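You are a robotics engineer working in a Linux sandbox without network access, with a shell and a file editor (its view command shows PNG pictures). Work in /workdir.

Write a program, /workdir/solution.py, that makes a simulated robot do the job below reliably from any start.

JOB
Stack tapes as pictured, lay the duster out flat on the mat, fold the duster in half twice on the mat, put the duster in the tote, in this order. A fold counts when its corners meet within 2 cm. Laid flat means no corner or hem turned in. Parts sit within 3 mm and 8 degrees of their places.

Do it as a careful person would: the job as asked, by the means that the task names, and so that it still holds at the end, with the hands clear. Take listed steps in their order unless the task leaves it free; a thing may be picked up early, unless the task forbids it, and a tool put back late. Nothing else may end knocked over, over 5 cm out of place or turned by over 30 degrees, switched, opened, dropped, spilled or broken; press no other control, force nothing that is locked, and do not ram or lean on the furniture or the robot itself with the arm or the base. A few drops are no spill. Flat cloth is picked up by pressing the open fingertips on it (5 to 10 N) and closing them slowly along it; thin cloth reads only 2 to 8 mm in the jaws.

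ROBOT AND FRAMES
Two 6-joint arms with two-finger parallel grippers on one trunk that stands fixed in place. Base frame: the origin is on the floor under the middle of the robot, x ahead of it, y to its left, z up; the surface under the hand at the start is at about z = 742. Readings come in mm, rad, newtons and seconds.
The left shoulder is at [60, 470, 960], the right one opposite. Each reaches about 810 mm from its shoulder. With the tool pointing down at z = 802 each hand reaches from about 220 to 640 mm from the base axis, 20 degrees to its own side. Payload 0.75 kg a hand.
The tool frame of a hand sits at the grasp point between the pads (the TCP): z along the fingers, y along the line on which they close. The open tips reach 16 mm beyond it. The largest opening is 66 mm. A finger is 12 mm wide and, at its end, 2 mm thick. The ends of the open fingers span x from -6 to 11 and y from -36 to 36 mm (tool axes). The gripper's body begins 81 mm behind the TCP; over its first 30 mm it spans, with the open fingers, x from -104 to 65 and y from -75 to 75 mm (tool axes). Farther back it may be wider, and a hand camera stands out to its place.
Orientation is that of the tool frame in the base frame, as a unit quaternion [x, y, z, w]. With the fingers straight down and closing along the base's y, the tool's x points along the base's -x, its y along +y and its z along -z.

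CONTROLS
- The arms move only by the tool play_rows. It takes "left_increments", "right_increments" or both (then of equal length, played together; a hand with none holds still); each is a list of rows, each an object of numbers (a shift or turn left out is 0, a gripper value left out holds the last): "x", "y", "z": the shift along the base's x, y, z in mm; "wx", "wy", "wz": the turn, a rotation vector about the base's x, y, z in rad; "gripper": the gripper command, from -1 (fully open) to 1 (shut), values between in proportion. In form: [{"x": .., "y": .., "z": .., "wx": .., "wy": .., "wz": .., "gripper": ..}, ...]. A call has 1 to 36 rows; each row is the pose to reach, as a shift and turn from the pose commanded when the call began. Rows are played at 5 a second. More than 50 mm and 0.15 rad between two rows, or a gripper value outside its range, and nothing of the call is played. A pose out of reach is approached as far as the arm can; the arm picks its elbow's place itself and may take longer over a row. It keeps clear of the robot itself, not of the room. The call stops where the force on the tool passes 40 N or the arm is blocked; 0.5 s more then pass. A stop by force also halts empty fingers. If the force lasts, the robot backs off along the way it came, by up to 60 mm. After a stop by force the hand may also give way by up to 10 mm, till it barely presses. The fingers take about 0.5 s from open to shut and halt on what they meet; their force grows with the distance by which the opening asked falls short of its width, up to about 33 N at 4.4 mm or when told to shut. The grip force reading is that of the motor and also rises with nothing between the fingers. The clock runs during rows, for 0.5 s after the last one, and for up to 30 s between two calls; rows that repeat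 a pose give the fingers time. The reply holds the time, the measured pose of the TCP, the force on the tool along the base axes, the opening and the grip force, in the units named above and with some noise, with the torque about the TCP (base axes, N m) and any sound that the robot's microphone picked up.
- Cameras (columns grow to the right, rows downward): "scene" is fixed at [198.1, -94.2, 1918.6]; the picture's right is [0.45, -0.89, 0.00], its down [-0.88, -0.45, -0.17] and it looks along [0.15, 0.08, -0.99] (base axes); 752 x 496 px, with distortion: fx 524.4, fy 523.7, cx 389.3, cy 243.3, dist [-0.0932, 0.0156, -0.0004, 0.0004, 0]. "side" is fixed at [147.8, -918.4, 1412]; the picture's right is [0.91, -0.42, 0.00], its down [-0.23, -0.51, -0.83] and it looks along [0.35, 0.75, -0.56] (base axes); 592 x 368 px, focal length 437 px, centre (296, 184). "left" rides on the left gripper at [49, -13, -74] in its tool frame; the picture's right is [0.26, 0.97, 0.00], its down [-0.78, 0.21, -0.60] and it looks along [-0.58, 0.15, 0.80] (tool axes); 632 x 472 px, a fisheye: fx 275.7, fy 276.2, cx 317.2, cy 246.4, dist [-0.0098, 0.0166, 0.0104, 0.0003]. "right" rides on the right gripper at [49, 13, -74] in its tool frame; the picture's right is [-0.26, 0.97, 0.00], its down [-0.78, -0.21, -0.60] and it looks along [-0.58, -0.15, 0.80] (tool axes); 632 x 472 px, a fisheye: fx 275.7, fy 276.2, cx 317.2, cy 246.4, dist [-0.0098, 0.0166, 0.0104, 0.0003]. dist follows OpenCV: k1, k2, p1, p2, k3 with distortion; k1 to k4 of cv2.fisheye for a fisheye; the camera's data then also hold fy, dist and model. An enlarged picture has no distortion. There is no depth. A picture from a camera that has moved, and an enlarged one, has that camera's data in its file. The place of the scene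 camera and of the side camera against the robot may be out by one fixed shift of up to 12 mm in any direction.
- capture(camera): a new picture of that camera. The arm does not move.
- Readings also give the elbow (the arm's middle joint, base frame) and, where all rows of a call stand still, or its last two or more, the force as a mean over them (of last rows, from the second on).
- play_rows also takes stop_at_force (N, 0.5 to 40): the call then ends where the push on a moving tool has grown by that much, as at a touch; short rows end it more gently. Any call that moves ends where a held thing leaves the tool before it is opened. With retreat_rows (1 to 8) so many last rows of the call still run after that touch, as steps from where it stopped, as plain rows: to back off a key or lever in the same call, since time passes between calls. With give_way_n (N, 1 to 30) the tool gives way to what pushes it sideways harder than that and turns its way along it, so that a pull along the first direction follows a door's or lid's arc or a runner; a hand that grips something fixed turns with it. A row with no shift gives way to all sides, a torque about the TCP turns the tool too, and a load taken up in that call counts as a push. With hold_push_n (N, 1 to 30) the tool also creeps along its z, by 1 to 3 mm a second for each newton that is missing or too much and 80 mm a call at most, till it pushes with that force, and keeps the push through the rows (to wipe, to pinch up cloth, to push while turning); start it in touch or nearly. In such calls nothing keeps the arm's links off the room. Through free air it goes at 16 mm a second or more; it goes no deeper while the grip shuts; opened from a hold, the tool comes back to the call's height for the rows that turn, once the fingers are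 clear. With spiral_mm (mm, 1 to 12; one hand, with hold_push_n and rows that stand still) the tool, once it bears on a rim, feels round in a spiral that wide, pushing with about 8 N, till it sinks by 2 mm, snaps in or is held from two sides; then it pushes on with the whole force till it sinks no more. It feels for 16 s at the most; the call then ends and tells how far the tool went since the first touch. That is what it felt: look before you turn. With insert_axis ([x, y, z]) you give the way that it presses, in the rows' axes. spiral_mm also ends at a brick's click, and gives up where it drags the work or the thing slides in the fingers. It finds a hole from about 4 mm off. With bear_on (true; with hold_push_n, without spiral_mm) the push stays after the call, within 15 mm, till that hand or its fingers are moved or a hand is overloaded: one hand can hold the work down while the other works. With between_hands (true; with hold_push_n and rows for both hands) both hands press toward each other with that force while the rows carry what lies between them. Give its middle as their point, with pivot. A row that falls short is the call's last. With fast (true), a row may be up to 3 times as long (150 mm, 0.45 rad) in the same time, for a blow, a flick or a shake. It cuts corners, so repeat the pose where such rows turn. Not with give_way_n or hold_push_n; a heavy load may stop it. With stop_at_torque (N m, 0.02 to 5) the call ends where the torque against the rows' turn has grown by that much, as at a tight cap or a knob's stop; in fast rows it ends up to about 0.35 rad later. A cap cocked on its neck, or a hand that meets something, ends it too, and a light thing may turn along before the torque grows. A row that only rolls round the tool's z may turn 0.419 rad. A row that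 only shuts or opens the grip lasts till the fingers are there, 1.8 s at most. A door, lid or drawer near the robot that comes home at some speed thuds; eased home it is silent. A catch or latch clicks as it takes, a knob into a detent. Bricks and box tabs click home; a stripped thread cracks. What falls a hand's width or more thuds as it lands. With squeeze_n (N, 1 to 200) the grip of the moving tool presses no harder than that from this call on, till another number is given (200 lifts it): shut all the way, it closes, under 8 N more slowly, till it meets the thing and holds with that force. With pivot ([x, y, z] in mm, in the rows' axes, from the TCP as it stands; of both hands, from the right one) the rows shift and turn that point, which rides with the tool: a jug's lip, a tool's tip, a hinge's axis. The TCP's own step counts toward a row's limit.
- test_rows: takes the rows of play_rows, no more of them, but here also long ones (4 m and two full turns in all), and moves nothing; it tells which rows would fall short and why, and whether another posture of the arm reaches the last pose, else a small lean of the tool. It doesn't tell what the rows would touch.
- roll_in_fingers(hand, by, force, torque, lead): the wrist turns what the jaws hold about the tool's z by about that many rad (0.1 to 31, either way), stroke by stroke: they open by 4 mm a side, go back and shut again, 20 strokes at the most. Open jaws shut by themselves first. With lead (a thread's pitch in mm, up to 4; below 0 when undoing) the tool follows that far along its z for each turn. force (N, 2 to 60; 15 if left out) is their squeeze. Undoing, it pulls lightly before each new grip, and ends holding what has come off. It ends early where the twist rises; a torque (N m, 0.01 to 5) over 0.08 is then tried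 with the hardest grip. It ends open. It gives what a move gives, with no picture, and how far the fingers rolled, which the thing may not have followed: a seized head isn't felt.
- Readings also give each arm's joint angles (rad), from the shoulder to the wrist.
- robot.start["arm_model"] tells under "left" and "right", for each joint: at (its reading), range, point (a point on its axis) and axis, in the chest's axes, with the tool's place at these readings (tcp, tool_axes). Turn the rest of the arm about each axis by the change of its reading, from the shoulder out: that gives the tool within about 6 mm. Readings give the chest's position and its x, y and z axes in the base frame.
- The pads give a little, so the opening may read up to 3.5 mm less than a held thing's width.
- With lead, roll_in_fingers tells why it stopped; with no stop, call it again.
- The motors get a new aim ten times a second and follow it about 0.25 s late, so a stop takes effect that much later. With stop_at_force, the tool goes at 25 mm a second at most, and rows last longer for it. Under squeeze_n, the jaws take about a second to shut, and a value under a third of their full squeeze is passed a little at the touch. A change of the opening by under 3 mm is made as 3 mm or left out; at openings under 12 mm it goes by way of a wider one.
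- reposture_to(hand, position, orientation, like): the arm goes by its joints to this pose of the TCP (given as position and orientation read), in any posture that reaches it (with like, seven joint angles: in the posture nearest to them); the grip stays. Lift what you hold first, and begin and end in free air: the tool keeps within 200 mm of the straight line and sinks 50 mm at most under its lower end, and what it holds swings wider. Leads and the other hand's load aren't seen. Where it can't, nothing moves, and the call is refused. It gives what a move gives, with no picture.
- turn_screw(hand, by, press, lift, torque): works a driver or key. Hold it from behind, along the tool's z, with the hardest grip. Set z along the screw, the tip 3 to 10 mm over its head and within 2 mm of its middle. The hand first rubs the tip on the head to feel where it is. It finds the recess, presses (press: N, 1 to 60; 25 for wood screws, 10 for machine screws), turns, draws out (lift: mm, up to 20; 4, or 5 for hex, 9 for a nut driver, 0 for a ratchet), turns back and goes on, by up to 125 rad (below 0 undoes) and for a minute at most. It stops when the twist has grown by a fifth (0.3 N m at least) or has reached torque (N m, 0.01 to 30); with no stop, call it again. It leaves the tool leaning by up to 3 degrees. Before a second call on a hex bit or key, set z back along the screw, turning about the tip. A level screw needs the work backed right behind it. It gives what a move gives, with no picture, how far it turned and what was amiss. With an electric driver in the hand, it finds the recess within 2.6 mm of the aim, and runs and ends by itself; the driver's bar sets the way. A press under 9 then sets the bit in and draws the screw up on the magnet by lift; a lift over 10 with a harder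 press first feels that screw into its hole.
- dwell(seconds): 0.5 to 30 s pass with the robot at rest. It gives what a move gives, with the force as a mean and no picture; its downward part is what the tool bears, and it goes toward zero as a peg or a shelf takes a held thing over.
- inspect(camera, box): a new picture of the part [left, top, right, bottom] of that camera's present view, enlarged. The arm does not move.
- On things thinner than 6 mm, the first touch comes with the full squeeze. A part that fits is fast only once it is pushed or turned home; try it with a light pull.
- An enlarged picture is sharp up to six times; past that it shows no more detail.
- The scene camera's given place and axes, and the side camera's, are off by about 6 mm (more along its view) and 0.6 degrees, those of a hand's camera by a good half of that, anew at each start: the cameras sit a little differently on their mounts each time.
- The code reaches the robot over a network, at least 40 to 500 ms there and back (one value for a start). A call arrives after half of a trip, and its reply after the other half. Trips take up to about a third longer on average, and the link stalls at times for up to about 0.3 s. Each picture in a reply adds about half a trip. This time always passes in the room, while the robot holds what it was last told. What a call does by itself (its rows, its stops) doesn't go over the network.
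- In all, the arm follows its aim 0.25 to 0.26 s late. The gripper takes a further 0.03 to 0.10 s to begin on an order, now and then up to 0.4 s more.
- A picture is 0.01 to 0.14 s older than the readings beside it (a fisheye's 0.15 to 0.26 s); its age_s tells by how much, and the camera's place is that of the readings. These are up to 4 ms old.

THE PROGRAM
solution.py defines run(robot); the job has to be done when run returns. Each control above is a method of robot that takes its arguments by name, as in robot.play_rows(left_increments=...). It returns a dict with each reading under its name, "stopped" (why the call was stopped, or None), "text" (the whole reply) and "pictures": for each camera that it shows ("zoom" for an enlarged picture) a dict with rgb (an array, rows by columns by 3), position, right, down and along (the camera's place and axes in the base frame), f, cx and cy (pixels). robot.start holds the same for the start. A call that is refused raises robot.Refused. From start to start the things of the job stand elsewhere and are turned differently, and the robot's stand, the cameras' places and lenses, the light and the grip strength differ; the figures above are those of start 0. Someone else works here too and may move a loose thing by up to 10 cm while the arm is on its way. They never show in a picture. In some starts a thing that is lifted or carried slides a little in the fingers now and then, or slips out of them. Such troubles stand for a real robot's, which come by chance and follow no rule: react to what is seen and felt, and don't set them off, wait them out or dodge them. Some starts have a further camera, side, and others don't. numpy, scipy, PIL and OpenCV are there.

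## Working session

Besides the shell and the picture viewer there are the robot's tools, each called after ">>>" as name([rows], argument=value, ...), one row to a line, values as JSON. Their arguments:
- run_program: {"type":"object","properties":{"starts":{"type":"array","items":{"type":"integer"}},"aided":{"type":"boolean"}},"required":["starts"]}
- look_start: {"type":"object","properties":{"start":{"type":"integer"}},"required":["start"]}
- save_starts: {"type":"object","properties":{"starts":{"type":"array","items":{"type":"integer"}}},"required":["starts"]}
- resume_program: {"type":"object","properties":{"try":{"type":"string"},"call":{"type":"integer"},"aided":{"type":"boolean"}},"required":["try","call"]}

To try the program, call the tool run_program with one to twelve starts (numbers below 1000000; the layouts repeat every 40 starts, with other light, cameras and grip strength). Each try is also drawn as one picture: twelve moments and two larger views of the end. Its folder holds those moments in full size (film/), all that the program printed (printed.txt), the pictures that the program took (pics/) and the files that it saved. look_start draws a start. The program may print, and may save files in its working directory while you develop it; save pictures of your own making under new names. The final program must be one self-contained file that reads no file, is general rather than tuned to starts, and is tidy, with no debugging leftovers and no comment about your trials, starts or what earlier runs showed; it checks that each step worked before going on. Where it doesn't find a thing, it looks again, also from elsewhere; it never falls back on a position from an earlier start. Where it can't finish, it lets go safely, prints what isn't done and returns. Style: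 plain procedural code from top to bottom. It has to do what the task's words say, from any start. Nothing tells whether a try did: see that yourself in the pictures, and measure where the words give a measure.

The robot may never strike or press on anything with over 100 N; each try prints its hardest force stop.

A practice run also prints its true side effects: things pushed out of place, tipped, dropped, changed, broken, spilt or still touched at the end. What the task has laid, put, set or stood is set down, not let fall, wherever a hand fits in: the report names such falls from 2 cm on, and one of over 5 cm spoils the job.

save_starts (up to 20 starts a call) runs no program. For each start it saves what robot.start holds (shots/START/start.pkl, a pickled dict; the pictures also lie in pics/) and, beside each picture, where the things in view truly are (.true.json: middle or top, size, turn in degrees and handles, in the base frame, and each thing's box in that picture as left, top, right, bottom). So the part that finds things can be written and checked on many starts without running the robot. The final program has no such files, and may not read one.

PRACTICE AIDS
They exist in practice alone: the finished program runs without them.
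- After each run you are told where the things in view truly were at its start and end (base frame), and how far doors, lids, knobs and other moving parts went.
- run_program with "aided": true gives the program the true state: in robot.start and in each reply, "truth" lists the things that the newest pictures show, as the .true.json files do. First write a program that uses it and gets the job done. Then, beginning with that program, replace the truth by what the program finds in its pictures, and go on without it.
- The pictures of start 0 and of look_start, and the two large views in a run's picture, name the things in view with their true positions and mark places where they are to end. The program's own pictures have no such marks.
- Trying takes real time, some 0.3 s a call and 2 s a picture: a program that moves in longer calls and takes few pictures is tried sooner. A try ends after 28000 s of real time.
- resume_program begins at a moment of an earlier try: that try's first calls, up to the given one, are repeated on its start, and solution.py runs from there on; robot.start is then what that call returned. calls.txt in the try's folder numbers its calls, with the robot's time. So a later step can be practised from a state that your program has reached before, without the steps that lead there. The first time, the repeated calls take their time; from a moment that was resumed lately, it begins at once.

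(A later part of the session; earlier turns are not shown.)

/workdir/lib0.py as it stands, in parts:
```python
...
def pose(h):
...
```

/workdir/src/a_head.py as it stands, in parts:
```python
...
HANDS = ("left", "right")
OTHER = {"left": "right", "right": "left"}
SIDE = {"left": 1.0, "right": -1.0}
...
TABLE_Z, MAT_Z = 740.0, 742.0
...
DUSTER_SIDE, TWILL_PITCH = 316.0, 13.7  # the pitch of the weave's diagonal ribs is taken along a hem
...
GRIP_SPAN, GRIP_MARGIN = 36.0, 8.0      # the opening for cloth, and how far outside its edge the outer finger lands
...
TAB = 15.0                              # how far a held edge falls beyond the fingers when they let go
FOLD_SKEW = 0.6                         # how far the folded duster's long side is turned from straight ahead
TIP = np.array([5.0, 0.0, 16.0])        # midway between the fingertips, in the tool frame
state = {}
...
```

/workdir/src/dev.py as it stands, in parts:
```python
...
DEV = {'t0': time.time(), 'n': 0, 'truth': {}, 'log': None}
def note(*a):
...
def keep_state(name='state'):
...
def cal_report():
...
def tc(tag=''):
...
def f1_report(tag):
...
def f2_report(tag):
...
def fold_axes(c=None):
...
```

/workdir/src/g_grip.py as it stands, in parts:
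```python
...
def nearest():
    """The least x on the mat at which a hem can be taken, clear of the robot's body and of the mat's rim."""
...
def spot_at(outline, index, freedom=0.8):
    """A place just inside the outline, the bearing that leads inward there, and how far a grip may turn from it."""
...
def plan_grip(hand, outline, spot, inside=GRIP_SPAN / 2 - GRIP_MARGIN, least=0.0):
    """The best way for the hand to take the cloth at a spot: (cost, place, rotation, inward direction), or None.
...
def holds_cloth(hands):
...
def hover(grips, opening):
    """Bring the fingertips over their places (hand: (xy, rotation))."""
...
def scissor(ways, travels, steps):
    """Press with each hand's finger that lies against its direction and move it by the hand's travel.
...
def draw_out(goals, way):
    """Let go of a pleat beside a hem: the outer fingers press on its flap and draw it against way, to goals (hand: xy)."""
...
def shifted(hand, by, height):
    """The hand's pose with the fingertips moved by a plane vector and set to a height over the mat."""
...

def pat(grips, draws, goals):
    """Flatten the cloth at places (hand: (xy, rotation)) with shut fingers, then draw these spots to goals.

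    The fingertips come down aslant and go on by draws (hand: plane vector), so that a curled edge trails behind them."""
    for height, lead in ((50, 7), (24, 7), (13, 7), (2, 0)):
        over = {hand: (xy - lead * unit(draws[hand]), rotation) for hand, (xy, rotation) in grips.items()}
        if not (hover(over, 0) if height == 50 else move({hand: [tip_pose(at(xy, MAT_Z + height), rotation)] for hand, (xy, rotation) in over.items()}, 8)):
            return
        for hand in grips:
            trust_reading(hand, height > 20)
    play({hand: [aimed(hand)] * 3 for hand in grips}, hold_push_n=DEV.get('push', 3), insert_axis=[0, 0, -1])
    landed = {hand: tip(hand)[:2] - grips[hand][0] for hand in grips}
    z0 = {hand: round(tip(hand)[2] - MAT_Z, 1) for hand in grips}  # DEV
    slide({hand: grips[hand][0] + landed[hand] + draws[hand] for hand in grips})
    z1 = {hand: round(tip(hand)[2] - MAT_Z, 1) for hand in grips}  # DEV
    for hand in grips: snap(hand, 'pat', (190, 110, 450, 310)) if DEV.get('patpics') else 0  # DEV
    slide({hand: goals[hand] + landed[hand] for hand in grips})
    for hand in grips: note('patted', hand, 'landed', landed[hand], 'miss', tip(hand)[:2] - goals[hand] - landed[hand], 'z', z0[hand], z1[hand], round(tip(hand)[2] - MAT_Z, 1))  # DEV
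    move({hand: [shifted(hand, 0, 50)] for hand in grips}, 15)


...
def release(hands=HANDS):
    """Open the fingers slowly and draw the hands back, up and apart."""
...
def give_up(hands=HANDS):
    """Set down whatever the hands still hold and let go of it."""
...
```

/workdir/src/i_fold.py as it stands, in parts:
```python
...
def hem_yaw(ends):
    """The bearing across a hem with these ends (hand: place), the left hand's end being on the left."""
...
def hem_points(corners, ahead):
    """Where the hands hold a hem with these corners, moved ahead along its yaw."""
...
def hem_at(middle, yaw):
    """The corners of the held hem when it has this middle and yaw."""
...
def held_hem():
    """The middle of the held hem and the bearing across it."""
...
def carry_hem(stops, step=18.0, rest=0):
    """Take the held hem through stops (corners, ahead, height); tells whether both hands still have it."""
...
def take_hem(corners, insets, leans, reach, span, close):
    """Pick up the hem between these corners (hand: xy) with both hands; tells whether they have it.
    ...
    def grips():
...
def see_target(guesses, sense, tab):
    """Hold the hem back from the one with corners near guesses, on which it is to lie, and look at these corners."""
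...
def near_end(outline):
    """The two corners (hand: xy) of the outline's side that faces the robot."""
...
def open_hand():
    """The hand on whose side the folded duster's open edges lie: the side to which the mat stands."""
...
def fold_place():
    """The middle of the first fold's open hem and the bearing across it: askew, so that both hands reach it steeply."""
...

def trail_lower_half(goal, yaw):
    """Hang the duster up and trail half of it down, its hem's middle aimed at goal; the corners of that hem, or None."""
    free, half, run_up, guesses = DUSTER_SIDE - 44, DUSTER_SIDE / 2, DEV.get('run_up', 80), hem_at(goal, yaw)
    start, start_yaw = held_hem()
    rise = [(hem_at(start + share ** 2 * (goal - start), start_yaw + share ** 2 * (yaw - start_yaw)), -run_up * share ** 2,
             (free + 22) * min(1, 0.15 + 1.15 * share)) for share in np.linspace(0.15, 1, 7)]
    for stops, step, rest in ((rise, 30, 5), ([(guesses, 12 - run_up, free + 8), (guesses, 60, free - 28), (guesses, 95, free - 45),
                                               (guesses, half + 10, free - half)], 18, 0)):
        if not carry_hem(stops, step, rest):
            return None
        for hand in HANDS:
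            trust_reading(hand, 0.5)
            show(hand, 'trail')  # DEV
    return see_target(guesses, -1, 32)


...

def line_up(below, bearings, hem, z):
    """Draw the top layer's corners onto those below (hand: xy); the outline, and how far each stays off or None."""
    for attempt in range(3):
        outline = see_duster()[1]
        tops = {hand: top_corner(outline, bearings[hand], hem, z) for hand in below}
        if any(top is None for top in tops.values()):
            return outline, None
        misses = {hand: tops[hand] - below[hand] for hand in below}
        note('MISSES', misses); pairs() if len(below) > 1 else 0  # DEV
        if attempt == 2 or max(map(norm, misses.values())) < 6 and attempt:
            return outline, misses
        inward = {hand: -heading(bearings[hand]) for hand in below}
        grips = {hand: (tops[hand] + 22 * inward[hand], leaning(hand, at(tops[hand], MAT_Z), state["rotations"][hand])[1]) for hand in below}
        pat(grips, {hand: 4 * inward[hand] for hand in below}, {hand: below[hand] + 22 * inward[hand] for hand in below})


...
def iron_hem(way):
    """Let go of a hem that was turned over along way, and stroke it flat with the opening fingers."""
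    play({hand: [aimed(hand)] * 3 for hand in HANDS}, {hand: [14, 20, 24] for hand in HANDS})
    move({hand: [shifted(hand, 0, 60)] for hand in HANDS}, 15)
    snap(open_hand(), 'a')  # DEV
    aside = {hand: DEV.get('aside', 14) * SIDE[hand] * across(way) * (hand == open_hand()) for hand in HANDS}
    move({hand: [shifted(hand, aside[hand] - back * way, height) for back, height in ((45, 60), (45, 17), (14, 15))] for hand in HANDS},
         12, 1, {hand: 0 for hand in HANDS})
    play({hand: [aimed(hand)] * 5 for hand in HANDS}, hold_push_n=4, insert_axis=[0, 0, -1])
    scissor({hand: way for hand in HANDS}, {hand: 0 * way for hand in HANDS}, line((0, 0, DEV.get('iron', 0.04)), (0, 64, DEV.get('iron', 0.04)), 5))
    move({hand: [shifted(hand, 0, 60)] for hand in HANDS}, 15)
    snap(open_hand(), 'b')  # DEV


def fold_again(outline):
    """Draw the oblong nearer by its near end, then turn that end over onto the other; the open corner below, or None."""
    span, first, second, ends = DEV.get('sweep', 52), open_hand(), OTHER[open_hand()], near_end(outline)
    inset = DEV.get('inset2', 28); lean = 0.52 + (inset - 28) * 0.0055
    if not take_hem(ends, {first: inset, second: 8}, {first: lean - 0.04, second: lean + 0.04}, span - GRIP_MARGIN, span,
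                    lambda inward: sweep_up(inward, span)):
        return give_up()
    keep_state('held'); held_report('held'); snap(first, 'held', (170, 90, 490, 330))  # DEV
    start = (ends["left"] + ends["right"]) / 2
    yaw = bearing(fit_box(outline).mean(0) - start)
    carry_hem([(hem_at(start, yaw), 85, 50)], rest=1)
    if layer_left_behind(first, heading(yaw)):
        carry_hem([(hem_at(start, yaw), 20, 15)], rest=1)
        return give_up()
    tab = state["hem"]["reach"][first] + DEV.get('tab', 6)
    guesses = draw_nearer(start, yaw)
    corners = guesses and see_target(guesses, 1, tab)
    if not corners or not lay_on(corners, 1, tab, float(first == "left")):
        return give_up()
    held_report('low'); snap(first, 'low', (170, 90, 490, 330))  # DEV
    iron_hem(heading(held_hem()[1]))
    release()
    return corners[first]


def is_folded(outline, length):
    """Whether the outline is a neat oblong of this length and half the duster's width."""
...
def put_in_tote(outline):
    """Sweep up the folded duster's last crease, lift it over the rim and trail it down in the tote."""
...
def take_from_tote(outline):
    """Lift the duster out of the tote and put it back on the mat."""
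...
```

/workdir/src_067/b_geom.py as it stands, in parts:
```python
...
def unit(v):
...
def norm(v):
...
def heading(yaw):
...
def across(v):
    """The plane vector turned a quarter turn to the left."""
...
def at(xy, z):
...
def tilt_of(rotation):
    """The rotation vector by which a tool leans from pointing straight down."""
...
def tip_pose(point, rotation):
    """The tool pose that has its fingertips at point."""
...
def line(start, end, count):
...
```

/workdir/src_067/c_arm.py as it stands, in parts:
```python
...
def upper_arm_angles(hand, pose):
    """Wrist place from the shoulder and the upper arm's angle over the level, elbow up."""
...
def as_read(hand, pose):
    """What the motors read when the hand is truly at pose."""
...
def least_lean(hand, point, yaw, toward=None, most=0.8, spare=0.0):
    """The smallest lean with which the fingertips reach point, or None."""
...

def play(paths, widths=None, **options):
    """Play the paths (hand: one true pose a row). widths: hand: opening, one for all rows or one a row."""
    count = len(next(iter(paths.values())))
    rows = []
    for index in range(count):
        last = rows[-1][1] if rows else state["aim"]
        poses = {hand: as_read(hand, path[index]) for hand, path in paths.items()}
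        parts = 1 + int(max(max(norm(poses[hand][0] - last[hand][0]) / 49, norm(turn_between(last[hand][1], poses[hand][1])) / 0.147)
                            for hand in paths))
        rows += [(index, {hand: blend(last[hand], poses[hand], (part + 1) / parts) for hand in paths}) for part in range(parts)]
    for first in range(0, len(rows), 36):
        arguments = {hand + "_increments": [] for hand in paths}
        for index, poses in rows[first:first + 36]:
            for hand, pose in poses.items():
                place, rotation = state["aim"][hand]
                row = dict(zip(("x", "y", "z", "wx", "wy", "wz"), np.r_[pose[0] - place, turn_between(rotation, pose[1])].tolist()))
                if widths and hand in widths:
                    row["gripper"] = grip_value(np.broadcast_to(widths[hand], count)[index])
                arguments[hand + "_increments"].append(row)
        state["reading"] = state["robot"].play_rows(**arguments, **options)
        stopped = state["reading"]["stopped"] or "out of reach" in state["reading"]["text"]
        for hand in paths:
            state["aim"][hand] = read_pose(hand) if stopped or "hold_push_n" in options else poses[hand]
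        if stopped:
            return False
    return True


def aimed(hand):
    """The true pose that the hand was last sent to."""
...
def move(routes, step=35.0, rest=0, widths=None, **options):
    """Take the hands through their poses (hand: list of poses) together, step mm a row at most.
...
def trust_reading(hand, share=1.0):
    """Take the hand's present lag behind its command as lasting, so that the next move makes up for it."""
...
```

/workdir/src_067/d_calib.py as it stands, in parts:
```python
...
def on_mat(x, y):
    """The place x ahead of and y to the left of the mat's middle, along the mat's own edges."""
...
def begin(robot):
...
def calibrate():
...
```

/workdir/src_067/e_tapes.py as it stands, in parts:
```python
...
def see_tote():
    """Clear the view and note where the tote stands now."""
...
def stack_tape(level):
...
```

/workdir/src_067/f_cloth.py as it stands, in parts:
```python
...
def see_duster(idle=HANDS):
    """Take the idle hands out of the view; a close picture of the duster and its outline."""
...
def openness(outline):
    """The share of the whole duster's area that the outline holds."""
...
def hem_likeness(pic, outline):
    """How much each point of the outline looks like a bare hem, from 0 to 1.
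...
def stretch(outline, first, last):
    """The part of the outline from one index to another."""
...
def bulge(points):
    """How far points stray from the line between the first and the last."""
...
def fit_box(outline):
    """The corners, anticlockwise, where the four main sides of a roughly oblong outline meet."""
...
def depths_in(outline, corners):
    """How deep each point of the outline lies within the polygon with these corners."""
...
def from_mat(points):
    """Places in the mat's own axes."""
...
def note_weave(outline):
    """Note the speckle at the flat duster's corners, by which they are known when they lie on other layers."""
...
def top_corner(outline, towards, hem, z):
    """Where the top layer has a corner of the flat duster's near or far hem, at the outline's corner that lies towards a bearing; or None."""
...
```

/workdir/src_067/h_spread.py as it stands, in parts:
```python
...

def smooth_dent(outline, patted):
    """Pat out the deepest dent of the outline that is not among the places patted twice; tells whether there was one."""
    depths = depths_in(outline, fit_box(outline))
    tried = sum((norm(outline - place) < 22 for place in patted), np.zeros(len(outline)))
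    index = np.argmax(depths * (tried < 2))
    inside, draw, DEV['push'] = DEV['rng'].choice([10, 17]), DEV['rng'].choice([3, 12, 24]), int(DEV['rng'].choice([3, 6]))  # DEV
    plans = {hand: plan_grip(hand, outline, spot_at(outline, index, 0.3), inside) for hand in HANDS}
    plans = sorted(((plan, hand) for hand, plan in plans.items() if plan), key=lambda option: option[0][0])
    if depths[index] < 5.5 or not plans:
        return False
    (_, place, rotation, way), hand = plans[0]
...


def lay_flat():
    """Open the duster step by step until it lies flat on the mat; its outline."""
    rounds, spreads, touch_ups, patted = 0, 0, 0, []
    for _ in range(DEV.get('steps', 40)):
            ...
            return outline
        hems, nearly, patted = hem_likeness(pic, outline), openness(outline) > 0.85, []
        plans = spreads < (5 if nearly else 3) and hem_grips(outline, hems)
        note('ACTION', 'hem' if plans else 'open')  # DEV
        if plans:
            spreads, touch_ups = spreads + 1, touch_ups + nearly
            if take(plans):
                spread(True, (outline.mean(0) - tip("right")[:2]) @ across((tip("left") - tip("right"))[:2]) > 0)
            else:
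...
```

View /workdir/tmp/m.png

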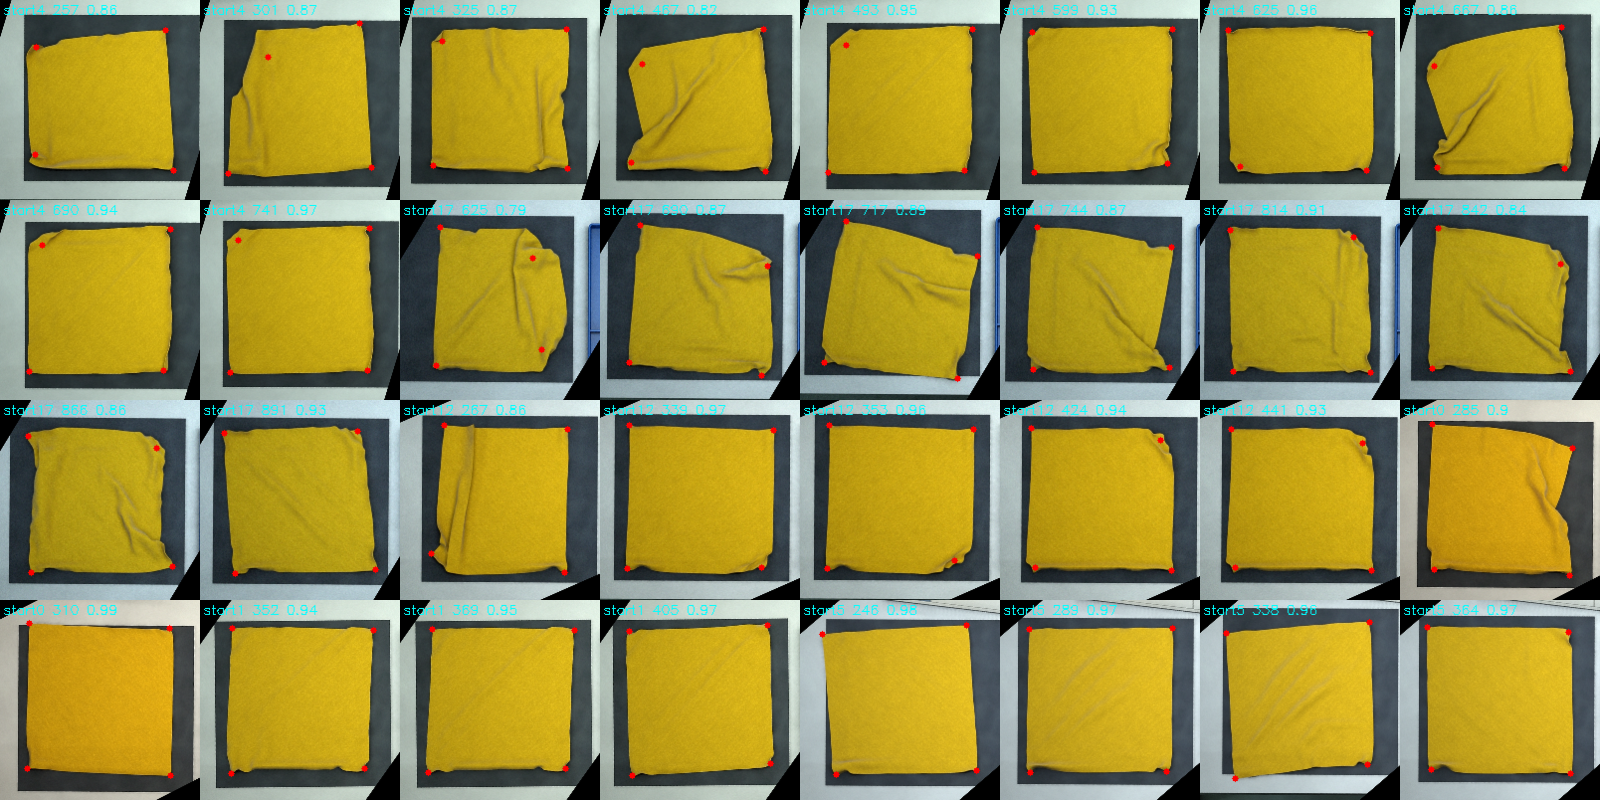

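```bash
cd /workdir; rm -rf src_080; cp -r src src_080; python3 - <<'EOF'
import re
def sub(path, old, new):
    s = open(path).read(); assert s.count(old) == 1, (path, old[:60], s.count(old)); open(path, 'w').write(s.replace(old, new))

sub('src/c_arm.py', '''def play(paths, widths=None, **options):''', '''def bent(hand, pose):
    """The read pose, drawn in where it would stretch the elbow straight."""
    wrist = upper_arm_angles(hand, pose)[0]
    return pose[0] - max(0.0, norm(wrist) - 597) * unit(wrist), pose[1]


def play(paths, widths=None, **options):''')
sub('src/c_arm.py', 'poses = {hand: as_read(hand, path[index]) for hand', 'poses = {hand: bent(hand, as_read(hand, path[index])) for hand')

sub('src/g_grip.py', '''def pat(grips, draws, goals):
    """Flatten the cloth at places (hand: (xy, rotation)) with shut fingers, then draw these spots to goals.

    The fingertips come down aslant and go on by draws (hand: plane vector), so that a curled edge trails behind them."""
    for height, lead in ((50, 7), (24, 7), (13, 7), (2, 0)):
        over = {hand: (xy - lead * unit(draws[hand]), rotation) for hand, (xy, rotation) in grips.items()}
        if not (hover(over, 0) if height == 50 else move({hand: [tip_pose(at(xy, MAT_Z + height), rotation)] for hand, (xy, rotation) in over.items()}, 8)):
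            return
        for hand in grips:
            trust_reading(hand, height > 20)
    play(''', '''def come_down(grips, ways):
    """Bring the shut fingertips down on places (hand: (xy, rotation)), aslant along ways; tells whether they got there."""
    for height, lead in ((50, 7), (24, 7), (13, 7), (2, 0)):
        over = {hand: (xy - lead * unit(ways[hand]), rotation) for hand, (xy, rotation) in grips.items()}
        if not (hover(over, 0) if height == 50 else move({hand: [tip_pose(at(xy, MAT_Z + height), rotation)] for hand, (xy, rotation) in over.items()}, 8)):
            return False
        for hand in grips:
            trust_reading(hand, height > 20)
    return True


def stroke(ways, length):
    """Press the shut fingers down and open them: one pins the cloth while the other strokes it along the hand's way."""
    play({hand: [aimed(hand)] * 5 for hand in ways}, hold_push_n=4, insert_axis=[0, 0, -1])
    roll = DEV.get('iron', 0.04)
    scissor(ways, {hand: np.zeros(2) for hand in ways}, line((0, 0, roll), (0, length, roll), 5))
    move({hand: [shifted(hand, 0, 60)] for hand in ways}, 15)


def pat(grips, draws, goals):
    """Flatten the cloth at places (hand: (xy, rotation)) with shut fingers, then draw these spots to goals.

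    The fingertips first go on by draws (hand: plane vector), so that a curled edge trails behind them."""
    if not come_down(grips, draws):
        return
    play(''')

sub('src/i_fold.py', '''    play({hand: [aimed(hand)] * 5 for hand in HANDS}, hold_push_n=4, insert_axis=[0, 0, -1])
    scissor({hand: way for hand in HANDS}, {hand: 0 * way for hand in HANDS}, line((0, 0, DEV.get('iron', 0.04)), (0, 64, DEV.get('iron', 0.04)), 5))
    move({hand: [shifted(hand, 0, 60)] for hand in HANDS}, 15)
''', '''    stroke({hand: way for hand in HANDS}, 64)
''')
sub('src/i_fold.py', "DEV.get('aside', 14)", "DEV.get('aside', 0)")
sub('src/i_fold.py', "DEV.get('inset2', 28)", "DEV.get('inset2', 12)")

s = open('src/h_spread.py').read()
a, b = s.index('def smooth_dent'), s.index('def lay_flat')
s = s[:a] + '''def smooth_dent(outline, treated):
    """Pat or stroke out the deepest dent of the outline that was not treated thrice; tells whether there was one."""
    depths = depths_in(outline, fit_box(outline))
    corners = fit_box(outline)
    tried = sum((norm(outline - place) < 25 for place in treated), np.zeros(len(outline), int))
    index = np.argmax(depths * (tried < 3))
    depth = max(depths[index], norm(corners - outline[index]).min() * (norm(corners - outline[index]).min() < 1.7 * depths[index]))
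    stroking = (tried[index] + DEV['first']) % 2
    plans = {hand: plan_grip(hand, outline, spot_at(outline, index, 0.3), depth + 15 if stroking else 17) for hand in HANDS}
    plans = sorted(((plan, hand) for hand, plan in plans.items() if plan), key=lambda option: option[0][0])
    if depths[index] < 5.5 or not plans:
        return False
    (_, place, rotation, way), hand = plans[0]
    treated.append(outline[index])
    note('PAT', 'stroke' if stroking else 'pat', hand, outline[index].round().tolist(), 'depth %.1f %.1f' % (depths[index], depth), 'lean %.2f' % norm(tilt_of(rotation)))  # DEV
    if not stroking:
        pat({hand: (place, rotation)}, {hand: np.clip(1.5 * depth, 12, 26) * way}, {hand: place - 5 * way})
    elif come_down({hand: (place, rotation)}, {hand: -way}):
        stroke({hand: -way}, min(2 * depth + 28, 64))
    return True


def near_hem_is_clean(outline):
    """Whether the hem that faces the robot lies whole, straight and where both hands reach it upright."""
    ends = near_end(outline)
    first, last = (norm(outline - ends[hand]).argmin() for hand in HANDS)
    return (max(norm(outline - corner).min() for corner in ends.values()) < 11 and bulge(stretch(outline, first, last)) < 16
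            and abs(norm(ends["left"] - ends["right"]) - DUSTER_SIDE) < 22 and abs(hem_yaw(ends)) < 0.4
            and all(nearest() - 22 < from_mat(corner)[0] < nearest() + 70 for corner in ends.values()))


''' + s[b:]
s = s.replace('''    rounds, spreads, touch_ups, patted = 0, 0, 0, []''', '''    rounds, spreads, touch_ups, patted, respread_last = 0, 0, 0, [], False''')
s = s.replace('''        hems, nearly, patted = hem_likeness(pic, outline), openness(outline) > 0.85, []
''', '''        hems, nearly, patted = hem_likeness(pic, outline), openness(outline) > 0.85, []
        respread_last = openness(outline) > 0.8 and not respread_last and near_hem_is_clean(outline)
        if respread_last:
            note('ACTION', 'respread')  # DEV
            respread(outline)
            continue
''')
open('src/h_spread.py', 'w').write(s)

s = open('src/i_fold.py').read()
a, b = s.index('def trail_lower_half'), s.index('def line_up')
s = s[:a] + '''def pleat_near_hem(outline):
    """Pinch up a pleat beside each corner of the flat duster's near hem; tells whether both hands have one."""
    inset = DEV.get('inset', 20)
    held = take_hem(near_end(outline), dict(left=inset, right=inset), dict(left=0.0, right=0.0), PLEAT, GRIP_SPAN + 2, pinch_up)
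    state["hem"]["length"] = state["hem"].get("length", 0) + DEV.get('taut', 6)
    return held


def hang_up(goal, yaw, ahead):
    """Lift the duster by the held hem till it hangs free, ahead of goal along yaw; tells whether the hands still have it."""
    start, start_yaw = held_hem()
    return carry_hem([(hem_at(start + share ** 2 * (goal - start), start_yaw + share ** 2 * (yaw - start_yaw)), ahead * share ** 2,
                       (HANG + 22) * min(1, 0.15 + 1.15 * share)) for share in np.linspace(0.15, 1, 7)], 30, 5)


def carry_by_stages(corners, stages, step, trust):
    """Take the held hem through stages of stops (ahead of corners, height), making up for the arms' lag before each."""
    for stops in stages:
        for hand in HANDS:
            trust_reading(hand, trust)
        if not carry_hem([(corners, ahead, height) for ahead, height in stops], step, 1):
            return False
    return True


def land_pleats(corners, turn_at):
    """Bring the pleated hem down backward so that its flap trails, then draw the flap out to these corners and let go."""
    way = heading(hem_yaw(corners))
    if not carry_by_stages(corners, (((turn_at + 14, 55), (turn_at, 38)), ((turn_at + 6, 22), (turn_at + 27, 6))), 10, 0.6):
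        return give_up()
    keep_state('low'); tc('down')  # DEV
    draw_out({hand: point + (state["hem"]["reach"][hand] - PLEAT) * way for hand, point in hem_points(corners, DEV.get('flap', 25)).items()}, way)
    release()
    return True


def respread(outline):
    """Hang the nearly flat duster up by its near hem and trail it down again."""
    goal, yaw, far = on_mat(nearest() + 4, np.clip(-state["mat"][0][1], -12, 12)), state["mat"][1], DUSTER_SIDE + 45
    if not (pleat_near_hem(outline) and hang_up(goal, yaw, far)
            and carry_by_stages(hem_at(goal, yaw), [((far - 10, HANG + 8), (far - 120, HANG - 25), (100, 92))], 20, 0.5)):
        return give_up()
    return land_pleats(hem_at(goal, yaw), 52)


def trail_lower_half(goal, yaw):
    """Hang the duster up and trail half of it down, its hem's middle aimed at goal; the corners of that hem, or None."""
    half, guesses = DUSTER_SIDE / 2, hem_at(goal, yaw)
    stops = ((-68, HANG + 8), (60, HANG - 28), (95, HANG - 45), (half + 10, HANG - half))
    if not (hang_up(goal, yaw, -80) and carry_by_stages(guesses, [stops], 18, 0.5)):
        return None
    for hand in HANDS:
        trust_reading(hand, 0.5)
    return see_target(guesses, -1, 32)


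def fold_once(outline):
    """Hang the flat duster up by its near hem, turn it and lay it down doubled over, the crease toward the tote.

    Returns the corners of the lower half."""
    if not pleat_near_hem(outline):
        return give_up()
    goal, yaw = fold_place()
    for _ in range(3):
        corners = trail_lower_half(goal, yaw)
        if not holds_cloth(HANDS):
            return give_up()
        if corners and max(state["cut"].values()) < 14 and norm(corners["left"] - corners["right"]) > DUSTER_SIDE - 24:
            break
        note('RELAND')  # DEV
    if not corners:
        return give_up()
    yaw = hem_yaw(corners)
    top = hem_at((corners["left"] + corners["right"]) / 2 + DEV.get('shear', 0) * across(heading(yaw)), yaw)
    near = OTHER[open_hand()]
    state["hem"]["lean"][near] = least_lean(near, at(hem_points(top, 10)[near], MAT_Z), yaw - SIDE[near] * np.pi / 2, spare=20) or 0.0
    return land_pleats(top, DEV.get('over', 66)) and corners


''' + s[b:]
open('src/i_fold.py', 'w').write(s)
sub('src/a_head.py', "FOLD_SKEW = 0.6 ", "PLEAT, HANG = 48.0, 272.0               # a pleat takes up the cloth this far from a hem, and so much hangs below it\nFOLD_SKEW = 0.6 ")
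EOF
cat > full.py <<'EOF'
@guarded
def run(robot):
    DEV['rng'] = rng = np.random.default_rng(int(abs(robot.start['left_position'][0]) * 10)); DEV['patpics'] = False
    begin(robot); calibrate(); cal_report()
    for level in range(4): stack_tape(level)
    DEV['steps'] = 26; s = SIDE[open_hand()]
    while time.time() - DEV['t0'] < 1700:
        DEV['first'] = int(rng.integers(2))
        o = lay_flat(); note_weave(o); tc('FLAT')
        below = fold_once(o)
        if not below: continue
        o = see_duster()[1]; yaw = hem_yaw(below)
        tops = {h: top_corner(o, yaw + SIDE[h] * 0.75 * np.pi, 'near', MAT_Z + 5) for h in HANDS}
        note('REP seen', {h: None if tops[h] is None else (fold_axes() @ (tops[h] - below[h])).round() for h in HANDS})
        ok = is_folded(o, DUSTER_SIDE); note('F1 ok', ok); f1_report('F1')
        if not ok: continue
        DEV['inset2'] = int(rng.choice([10, 16])); DEV['tote_span'] = int(rng.choice([44, 60])); note('VARI', DEV['inset2'], DEV['tote_span'])
        below = fold_again(o)
        if below is False: continue
        o = see_duster()[1]; top = top_corner(o, s * (FOLD_SKEW + np.pi / 4), 'far', MAT_Z + 9)
        note('REP seen', None if top is None else (fold_axes() @ (top - below)).round())
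        ok = is_folded(o, DUSTER_SIDE / 2); note('F2 ok', ok); f2_report('F2')
        if not ok: continue
        see_tote()
        for k in range(3):
            note('tote', put_in_tote(o)); o = see_duster()[1]; is_folded(o, DUSTER_SIDE / 2); top_corner(o, s * np.pi / 4, 'far', MAT_Z + 11); f2_report('END')
        if time.time() - DEV['t0'] < 1700: take_from_tote(o)
EOF
./mk.sh full.py; python3 chk.py
```

```text
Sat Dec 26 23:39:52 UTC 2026
```

>>> run_program(starts=[40,41,42,43,44,45,46,47,48,49,52,57], aided=true)

```text
start 40: the program ran to its end; ended at 1095 s after 500 calls; force stops 0; side effects: none; picture: runs/081_start40/film.png
truly, at the start (base frame, mm): black tape roll middle [372.0, 129.0, 749.0], turned 34.0 degrees; red tape roll middle [277.0, 145.0, 749.0], turned 92.0 degrees; green tape roll middle [330.0, 399.0, 749.0], turned 91.0 degrees; yellow tape roll middle [356.0, 279.0, 749.0], turned -162.0 degrees; duster middle [538.0, 201.0, 758.0], its own corners [[592.0, 240.0, 741.0], [631.0, 174.0, 754.0], [463.0, 193.0, 741.0], [465.0, 296.0, 741.0]], 26% lying open; mat top [418.0, -118.0, 742.0], turned -90.0 degrees; tote top [463.0, -453.0, 744.0], turned -90.0 degrees; tote middle [418.0, -453.0, 782.0], turned -90.0 degrees
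truly, at the end (base frame, mm): black tape roll middle [303.0, -454.0, 753.0], turned -42.0 degrees; red tape roll middle [302.0, -454.0, 772.0], turned 22.0 degrees; green tape roll middle [304.0, -453.0, 791.0], turned -12.0 degrees; yellow tape roll middle [303.0, -453.0, 810.0], turned 106.0 degrees; duster middle [304.0, -130.0, 759.0], its own corners [[358.0, -150.0, 743.0], [379.0, -129.0, 752.0], [376.0, -134.0, 743.0], [326.0, -217.0, 749.0]], 19% lying open; mat top [418.0, -118.0, 742.0], turned -90.0 degrees; tote top [464.0, -453.0, 744.0], turned -90.0 degrees; tote middle [419.0, -453.0, 782.0], turned -90.0 degrees; tote leaflet middle [774.0, -32.0, 873.0], turned -94.0 degrees

start 41: the program ran to its end; ended at 2166 s after 1116 calls; force stops 0; side effects: none; picture: runs/081_start41/film.png
truly, at the start (base frame, mm): black tape roll middle [525.0, 412.0, 749.0], turned 58.0 degrees; red tape roll middle [343.0, 210.0, 749.0], turned 155.0 degrees; green tape roll middle [319.0, 369.0, 749.0], turned -18.0 degrees; yellow tape roll middle [419.0, 346.0, 749.0], turned -157.0 degrees; duster middle [616.0, 268.0, 756.0], its own corners [[679.0, 279.0, 741.0], [691.0, 197.0, 753.0], [553.0, 296.0, 741.0], [586.0, 368.0, 741.0]], 26% lying open; mat top [468.0, -68.0, 742.0], turned -90.0 degrees; tote top [513.0, -403.0, 744.0], turned -90.0 degrees
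truly, at the end (base frame, mm): black tape roll middle [354.0, -403.0, 753.0], turned -40.0 degrees; red tape roll middle [353.0, -402.0, 772.0], turned 91.0 degrees; green tape roll middle [354.0, -403.0, 791.0], turned -103.0 degrees; yellow tape roll middle [353.0, -403.0, 810.0], turned 117.0 degrees; duster middle [392.0, -3.0, 749.0], its own corners [[417.0, -114.0, 752.0], [415.0, -102.0, 747.0], [401.0, -98.0, 745.0], [399.0, -100.0, 743.0]], 24% lying open; mat top [468.0, -68.0, 742.0], turned -90.0 degrees; tote top [514.0, -403.0, 744.0], turned -90.0 degrees; tote middle [469.0, -403.0, 782.0], turned -90.0 degrees; wire hank middle [345.0, -881.0, 753.0], turned 90.0 degrees

start 42: the program ran to its end; ended at 1324 s after 755 calls; force stops 0; side effects: none; picture: runs/081_start42/film.png
truly, at the start (base frame, mm): black tape roll middle [446.0, 163.0, 749.0], turned -5.0 degrees; red tape roll middle [399.0, 360.0, 749.0], turned 92.0 degrees; green tape roll middle [351.0, 205.0, 749.0], turned -76.0 degrees; yellow tape roll middle [299.0, 310.0, 749.0], turned -169.0 degrees; duster middle [623.0, 318.0, 759.0], its own corners [[688.0, 338.0, 741.0], [683.0, 247.0, 748.0], [525.0, 345.0, 743.0], [560.0, 402.0, 744.0]], 22% lying open; mat top [468.0, -68.0, 742.0], turned -90.0 degrees; tote top [513.0, -403.0, 744.0], turned -90.0 degrees
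truly, at the end (base frame, mm): black tape roll middle [351.0, -403.0, 753.0], turned -74.0 degrees; red tape roll middle [353.0, -403.0, 772.0], turned 2.0 degrees; green tape roll middle [352.0, -403.0, 791.0], turned -147.0 degrees; yellow tape roll middle [353.0, -402.0, 810.0], turned 118.0 degrees; duster middle [498.0, 51.0, 747.0], its own corners [[551.0, -166.0, 764.0], [409.0, 60.0, 752.0], [593.0, 222.0, 741.0], [401.0, 53.0, 743.0]], 40% lying open; mat top [468.0, -68.0, 742.0], turned -90.0 degrees; tote top [513.0, -403.0, 744.0], turned -90.0 degrees; tote middle [468.0, -403.0, 782.0], turned -90.0 degrees; tote leaflet middle [797.0, -116.0, 873.0], turned -80.0 degrees
EXC Unfinished('the duster could not be laid flat') (1656, 'lay_flat')

start 43: the program ran to its end; ended at 1926 s after 1110 calls; force stops 0; side effects: none; picture: runs/081_start43/film.png
truly, at the start (base frame, mm): black tape roll middle [424.0, 278.0, 749.0], turned 124.0 degrees; red tape roll middle [339.0, 471.0, 749.0], turned -166.0 degrees; green tape roll middle [475.0, 504.0, 749.0], turned 110.0 degrees; yellow tape roll middle [316.0, 306.0, 749.0], turned 169.0 degrees; duster middle [578.0, 340.0, 758.0], its own corners [[629.0, 381.0, 741.0], [667.0, 300.0, 755.0], [513.0, 340.0, 741.0], [504.0, 439.0, 741.0]], 25% lying open; mat top [468.0, 32.0, 742.0], turned -90.0 degrees; tote top [513.0, -303.0, 744.0], turned -90.0 degrees; tote middle [468.0, -303.0, 782.0], turned -90.0 degrees
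truly, at the end (base frame, mm): black tape roll middle [354.0, -304.0, 753.0], turned 66.0 degrees; red tape roll middle [353.0, -303.0, 772.0], turned 104.0 degrees; green tape roll middle [354.0, -303.0, 791.0], turned 14.0 degrees; yellow tape roll middle [353.0, -304.0, 810.0], turned 112.0 degrees; duster middle [490.0, -295.0, 751.0], its own corners [[550.0, -213.0, 748.0], [571.0, -244.0, 748.0], [569.0, -232.0, 745.0], [567.0, -234.0, 761.0]], 25% lying open; mat top [468.0, 32.0, 742.0], turned -90.0 degrees; tote top [514.0, -303.0, 744.0], turned -90.0 degrees; wire hank middle [345.0, -781.0, 753.0], turned 90.0 degrees; wire hank middle [433.0, -824.0, 753.0], turned 90.0 degrees; wire hank middle [331.0, -868.0, 753.0], turned 90.0 degrees; tote middle [469.0, -303.0, 782.0], turned -90.0 degrees

start 44: the program ran to its end; ended at 2056 s after 1117 calls; force stops 26, the hardest at 40 N; side effects: none; picture: runs/081_start44/film.png
truly, at the start (base frame, mm): black tape roll middle [326.0, 465.0, 749.0], turned 93.0 degrees; red tape roll middle [407.0, 250.0, 749.0], turned -122.0 degrees; green tape roll middle [400.0, 370.0, 749.0], turned 99.0 degrees; yellow tape roll middle [307.0, 199.0, 751.0], turned -35.0 degrees; duster middle [594.0, 307.0, 758.0], its own corners [[643.0, 342.0, 741.0], [678.0, 277.0, 762.0], [496.0, 234.0, 741.0], [503.0, 389.0, 741.0]], 26% lying open; mat top [468.0, -18.0, 742.0], turned -90.0 degrees; tote top [513.0, -353.0, 744.0], turned -90.0 degrees; tote middle [468.0, -353.0, 782.0], turned -90.0 degrees
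truly, at the end (base frame, mm): black tape roll middle [354.0, -352.0, 753.0], turned 0.0 degrees; red tape roll middle [353.0, -352.0, 772.0], turned -176.0 degrees; green tape roll middle [353.0, -354.0, 791.0], turned 14.0 degrees; yellow tape roll middle [354.0, -352.0, 810.0], turned -82.0 degrees; duster middle [449.0, -120.0, 758.0], its own corners [[323.0, -118.0, 750.0], [418.0, -73.0, 743.0], [437.0, -74.0, 753.0], [584.0, -150.0, 764.0]], 25% lying open; mat top [468.0, -18.0, 742.0], turned -90.0 degrees; tote top [514.0, -353.0, 744.0], turned -90.0 degrees; tote middle [469.0, -353.0, 782.0], turned -90.0 degrees; wire hank middle [345.0, -831.0, 753.0], turned 90.0 degrees; wire hank middle [433.0, -874.0, 753.0], turned 90.0 degrees; wire hank middle [331.0, -918.0, 753.0], turned 90.0 degrees
EXC Unfinished('the duster could not be laid flat') (1656, 'lay_flat')

start 45: the program ran to its end; ended at 1240 s after 668 calls; force stops 0; side effects: none; picture: runs/081_start45/film.png
truly, at the start (base frame, mm): black tape roll middle [407.0, 257.0, 749.0], turned 99.0 degrees; red tape roll middle [361.0, 141.0, 751.0], turned -82.0 degrees; green tape roll middle [315.0, 262.0, 749.0], turned -79.0 degrees; yellow tape roll middle [422.0, 347.0, 749.0], turned 127.0 degrees; duster middle [575.0, 336.0, 757.0], its own corners [[634.0, 350.0, 741.0], [635.0, 268.0, 762.0], [492.0, 344.0, 742.0], [531.0, 434.0, 741.0]], 26% lying open; mat top [468.0, -68.0, 742.0], turned -90.0 degrees; tote top [513.0, -403.0, 744.0], turned -90.0 degrees
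truly, at the end (base frame, mm): black tape roll middle [353.0, -403.0, 753.0], turned 28.0 degrees; red tape roll middle [354.0, -403.0, 772.0], turned -137.0 degrees; green tape roll middle [353.0, -404.0, 791.0], turned -145.0 degrees; yellow tape roll middle [354.0, -402.0, 810.0], turned 127.0 degrees; duster middle [490.0, -399.0, 756.0], its own corners [[552.0, -479.0, 755.0], [567.0, -467.0, 761.0], [554.0, -455.0, 748.0], [513.0, -419.0, 747.0]], 22% lying open; mat top [468.0, -68.0, 742.0], turned -90.0 degrees; tote top [514.0, -403.0, 744.0], turned -90.0 degrees; tote middle [469.0, -403.0, 782.0], turned -90.0 degrees; wire hank middle [345.0, -881.0, 753.0], turned 90.0 degrees; wire hank middle [433.0, -924.0, 753.0], turned 90.0 degrees

start 46: the program ran to its end; ended at 1226 s after 733 calls; force stops 0; side effects: none; picture: runs/081_start46/film.png
truly, at the start (base frame, mm): black tape roll middle [409.0, 356.0, 749.0], turned 82.0 degrees; red tape roll middle [339.0, 245.0, 751.0], turned 151.0 degrees; green tape roll middle [347.0, 522.0, 749.0], turned -6.0 degrees; yellow tape roll middle [300.0, 395.0, 749.0], turned 81.0 degrees; duster middle [617.0, 348.0, 757.0], its own corners [[662.0, 391.0, 741.0], [704.0, 312.0, 755.0], [519.0, 322.0, 741.0], [590.0, 464.0, 741.0]], 26% lying open; mat top [468.0, 32.0, 742.0], turned -90.0 degrees; tote top [513.0, -303.0, 744.0], turned -90.0 degrees; tote middle [468.0, -303.0, 782.0], turned -90.0 degrees
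truly, at the end (base frame, mm): black tape roll middle [353.0, -302.0, 753.0], turned 15.0 degrees; red tape roll middle [352.0, -304.0, 772.0], turned 101.0 degrees; green tape roll middle [352.0, -303.0, 791.0], turned -107.0 degrees; yellow tape roll middle [354.0, -303.0, 810.0], turned 10.0 degrees; duster middle [492.0, -293.0, 756.0], its own corners [[558.0, -271.0, 746.0], [550.0, -225.0, 748.0], [561.0, -245.0, 745.0], [565.0, -258.0, 748.0]], 21% lying open; mat top [468.0, 32.0, 742.0], turned -90.0 degrees; tote top [514.0, -303.0, 744.0], turned -90.0 degrees; wire hank middle [345.0, -781.0, 753.0], turned 90.0 degrees; wire hank middle [433.0, -824.0, 753.0], turned 90.0 degrees; wire hank middle [332.0, -868.0, 753.0], turned 90.0 degrees; tote middle [469.0, -303.0, 782.0], turned -90.0 degrees

start 47: the program ran to its end; ended at 1165 s after 598 calls; force stops 0; side effects: none; picture: runs/081_start47/film.png
truly, at the start (base frame, mm): black tape roll middle [424.0, 220.0, 749.0], turned -175.0 degrees; red tape roll middle [304.0, 242.0, 749.0], turned -93.0 degrees; green tape roll middle [349.0, 482.0, 749.0], turned -36.0 degrees; yellow tape roll middle [389.0, 306.0, 749.0], turned 105.0 degrees; duster middle [586.0, 324.0, 757.0], its own corners [[641.0, 347.0, 741.0], [661.0, 268.0, 751.0], [502.0, 335.0, 741.0], [563.0, 446.0, 741.0]], 27% lying open; mat top [468.0, -18.0, 742.0], turned -90.0 degrees; tote top [513.0, -353.0, 744.0], turned -90.0 degrees; tote middle [468.0, -353.0, 782.0], turned -90.0 degrees
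truly, at the end (base frame, mm): black tape roll middle [353.0, -352.0, 753.0], turned 122.0 degrees; red tape roll middle [352.0, -353.0, 772.0], turned -148.0 degrees; green tape roll middle [354.0, -352.0, 791.0], turned -134.0 degrees; yellow tape roll middle [353.0, -354.0, 810.0], turned 35.0 degrees; duster middle [361.0, -39.0, 762.0], its own corners [[446.0, -11.0, 743.0], [438.0, -7.0, 749.0], [378.0, -88.0, 743.0], [361.0, -79.0, 743.0]], 18% lying open; mat top [468.0, -18.0, 742.0], turned -90.0 degrees; tote top [514.0, -353.0, 744.0], turned -90.0 degrees; tote middle [469.0, -353.0, 782.0], turned -90.0 degrees; tote leaflet middle [795.0, -13.0, 873.0], turned -92.0 degrees

start 48: the program ran to its end; ended at 1732 s after 1057 calls; force stops 0; side effects: none; picture: runs/081_start48/film.png
truly, at the start (base frame, mm): black tape roll middle [396.0, 115.0, 749.0], turned -11.0 degrees; red tape roll middle [309.0, 249.0, 749.0], turned 6.0 degrees; green tape roll middle [380.0, 397.0, 749.0], turned 81.0 degrees; yellow tape roll middle [308.0, 141.0, 749.0], turned -86.0 degrees; duster middle [532.0, 191.0, 757.0], its own corners [[586.0, 217.0, 741.0], [600.0, 140.0, 767.0], [443.0, 170.0, 742.0], [454.0, 286.0, 742.0]], 25% lying open; mat top [418.0, -118.0, 742.0], turned -90.0 degrees; tote top [463.0, -453.0, 744.0], turned -90.0 degrees; tote middle [418.0, -453.0, 782.0], turned -90.0 degrees
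truly, at the end (base frame, mm): black tape roll middle [302.0, -452.0, 753.0], turned -44.0 degrees; red tape roll middle [304.0, -453.0, 772.0], turned -75.0 degrees; green tape roll middle [303.0, -452.0, 791.0], turned -29.0 degrees; yellow tape roll middle [302.0, -454.0, 810.0], turned -155.0 degrees; duster middle [440.0, -452.0, 755.0], its own corners [[508.0, -504.0, 745.0], [519.0, -512.0, 745.0], [488.0, -532.0, 751.0], [480.0, -491.0, 745.0]], 24% lying open; mat top [418.0, -118.0, 742.0], turned -90.0 degrees; tote top [464.0, -453.0, 744.0], turned -90.0 degrees; tote middle [419.0, -453.0, 782.0], turned -90.0 degrees; wire hank middle [295.0, -931.0, 753.0], turned 90.0 degrees

start 49: the program ran to its end; ended at 2065 s after 1012 calls; force stops 0; side effects: none; picture: runs/081_start49/film.png
truly, at the start (base frame, mm): black tape roll middle [408.0, 309.0, 749.0], turned 62.0 degrees; red tape roll middle [290.0, 178.0, 749.0], turned -19.0 degrees; green tape roll middle [427.0, 151.0, 750.0], turned -67.0 degrees; yellow tape roll middle [416.0, 431.0, 749.0], turned -74.0 degrees; duster middle [557.0, 332.0, 758.0], its own corners [[614.0, 348.0, 741.0], [622.0, 265.0, 758.0], [460.0, 333.0, 741.0], [478.0, 420.0, 741.0]], 26% lying open; mat top [468.0, -68.0, 742.0], turned -90.0 degrees; tote top [513.0, -403.0, 744.0], turned -90.0 degrees; tote middle [468.0, -403.0, 782.0], turned -90.0 degrees
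truly, at the end (base frame, mm): black tape roll middle [352.0, -404.0, 753.0], turned -24.0 degrees; red tape roll middle [353.0, -403.0, 772.0], turned -66.0 degrees; green tape roll middle [353.0, -404.0, 791.0], turned -132.0 degrees; yellow tape roll middle [354.0, -403.0, 810.0], turned -179.0 degrees; duster middle [504.0, 6.0, 747.0], its own corners [[380.0, -33.0, 743.0], [550.0, -193.0, 743.0], [367.0, 41.0, 765.0], [553.0, 190.0, 741.0]], 48% lying open; mat top [468.0, -68.0, 742.0], turned -90.0 degrees; tote top [513.0, -403.0, 744.0], turned -90.0 degrees; tote leaflet middle [793.0, -180.0, 873.0], turned -88.0 degrees; tote middle [468.0, -403.0, 782.0], turned -90.0 degrees
EXC Unfinished('the duster could not be laid flat') (1656, 'lay_flat')

start 52: the program ran to its end; ended at 1340 s after 758 calls; force stops 0; side effects: none; picture: runs/081_start52/film.png
truly, at the start (base frame, mm): black tape roll middle [418.0, 158.0, 749.0], turned -95.0 degrees; red tape roll middle [323.0, 193.0, 749.0], turned -99.0 degrees; green tape roll middle [319.0, 372.0, 749.0], turned 30.0 degrees; yellow tape roll middle [323.0, 277.0, 749.0], turned 84.0 degrees; duster middle [598.0, 289.0, 758.0], its own corners [[658.0, 317.0, 741.0], [683.0, 238.0, 753.0], [511.0, 287.0, 744.0], [510.0, 387.0, 741.0]], 28% lying open; mat top [468.0, -68.0, 742.0], turned -90.0 degrees; tote top [513.0, -403.0, 744.0], turned -90.0 degrees; tote middle [468.0, -403.0, 782.0], turned -90.0 degrees
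truly, at the end (base frame, mm): black tape roll middle [352.0, -403.0, 753.0], turned -160.0 degrees; red tape roll middle [352.0, -404.0, 772.0], turned -151.0 degrees; green tape roll middle [354.0, -403.0, 791.0], turned -59.0 degrees; yellow tape roll middle [353.0, -403.0, 810.0], turned 20.0 degrees; duster middle [471.0, -394.0, 753.0], its own corners [[539.0, -465.0, 756.0], [562.0, -449.0, 756.0], [539.0, -463.0, 748.0], [550.0, -461.0, 748.0]], 23% lying open; mat top [468.0, -68.0, 742.0], turned -90.0 degrees; tote top [513.0, -403.0, 744.0], turned -90.0 degrees; tote middle [468.0, -403.0, 782.0], turned -90.0 degrees; wire hank middle [345.0, -881.0, 753.0], turned 90.0 degrees; wire hank middle [433.0, -924.0, 753.0], turned 90.0 degrees

start 57: the program ran to its end; ended at 2247 s after 1008 calls; force stops 2, the hardest at 40 N; side effects: none; picture: runs/081_start57/film.png
truly, at the start (base frame, mm): black tape roll middle [472.0, 353.0, 749.0], turned 94.0 degrees; red tape roll middle [318.0, 240.0, 751.0], turned -121.0 degrees; green tape roll middle [433.0, 460.0, 749.0], turned 2.0 degrees; yellow tape roll middle [361.0, 374.0, 749.0], turned 111.0 degrees; duster middle [675.0, 379.0, 758.0], its own corners [[727.0, 413.0, 741.0], [758.0, 337.0, 754.0], [592.0, 381.0, 741.0], [600.0, 481.0, 741.0]], 25% lying open; mat top [518.0, 82.0, 742.0], turned -90.0 degrees; tote top [563.0, -253.0, 744.0], turned -90.0 degrees; tote middle [518.0, -253.0, 782.0], turned -90.0 degrees
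truly, at the end (base frame, mm): black tape roll middle [402.0, -254.0, 753.0], turned 21.0 degrees; red tape roll middle [402.0, -252.0, 772.0], turned 171.0 degrees; green tape roll middle [403.0, -252.0, 791.0], turned -65.0 degrees; yellow tape roll middle [403.0, -253.0, 810.0], turned 52.0 degrees; duster middle [515.0, 56.0, 747.0], its own corners [[366.0, -78.0, 763.0], [622.0, -60.0, 743.0], [674.0, 118.0, 762.0], [369.0, 148.0, 758.0]], 76% lying open; mat top [518.0, 82.0, 742.0], turned -90.0 degrees; tote top [563.0, -253.0, 744.0], turned -90.0 degrees; tote middle [518.0, -253.0, 782.0], turned -90.0 degrees
EXC Unfinished('the duster could not be laid flat') (1656, 'lay_flat')
```

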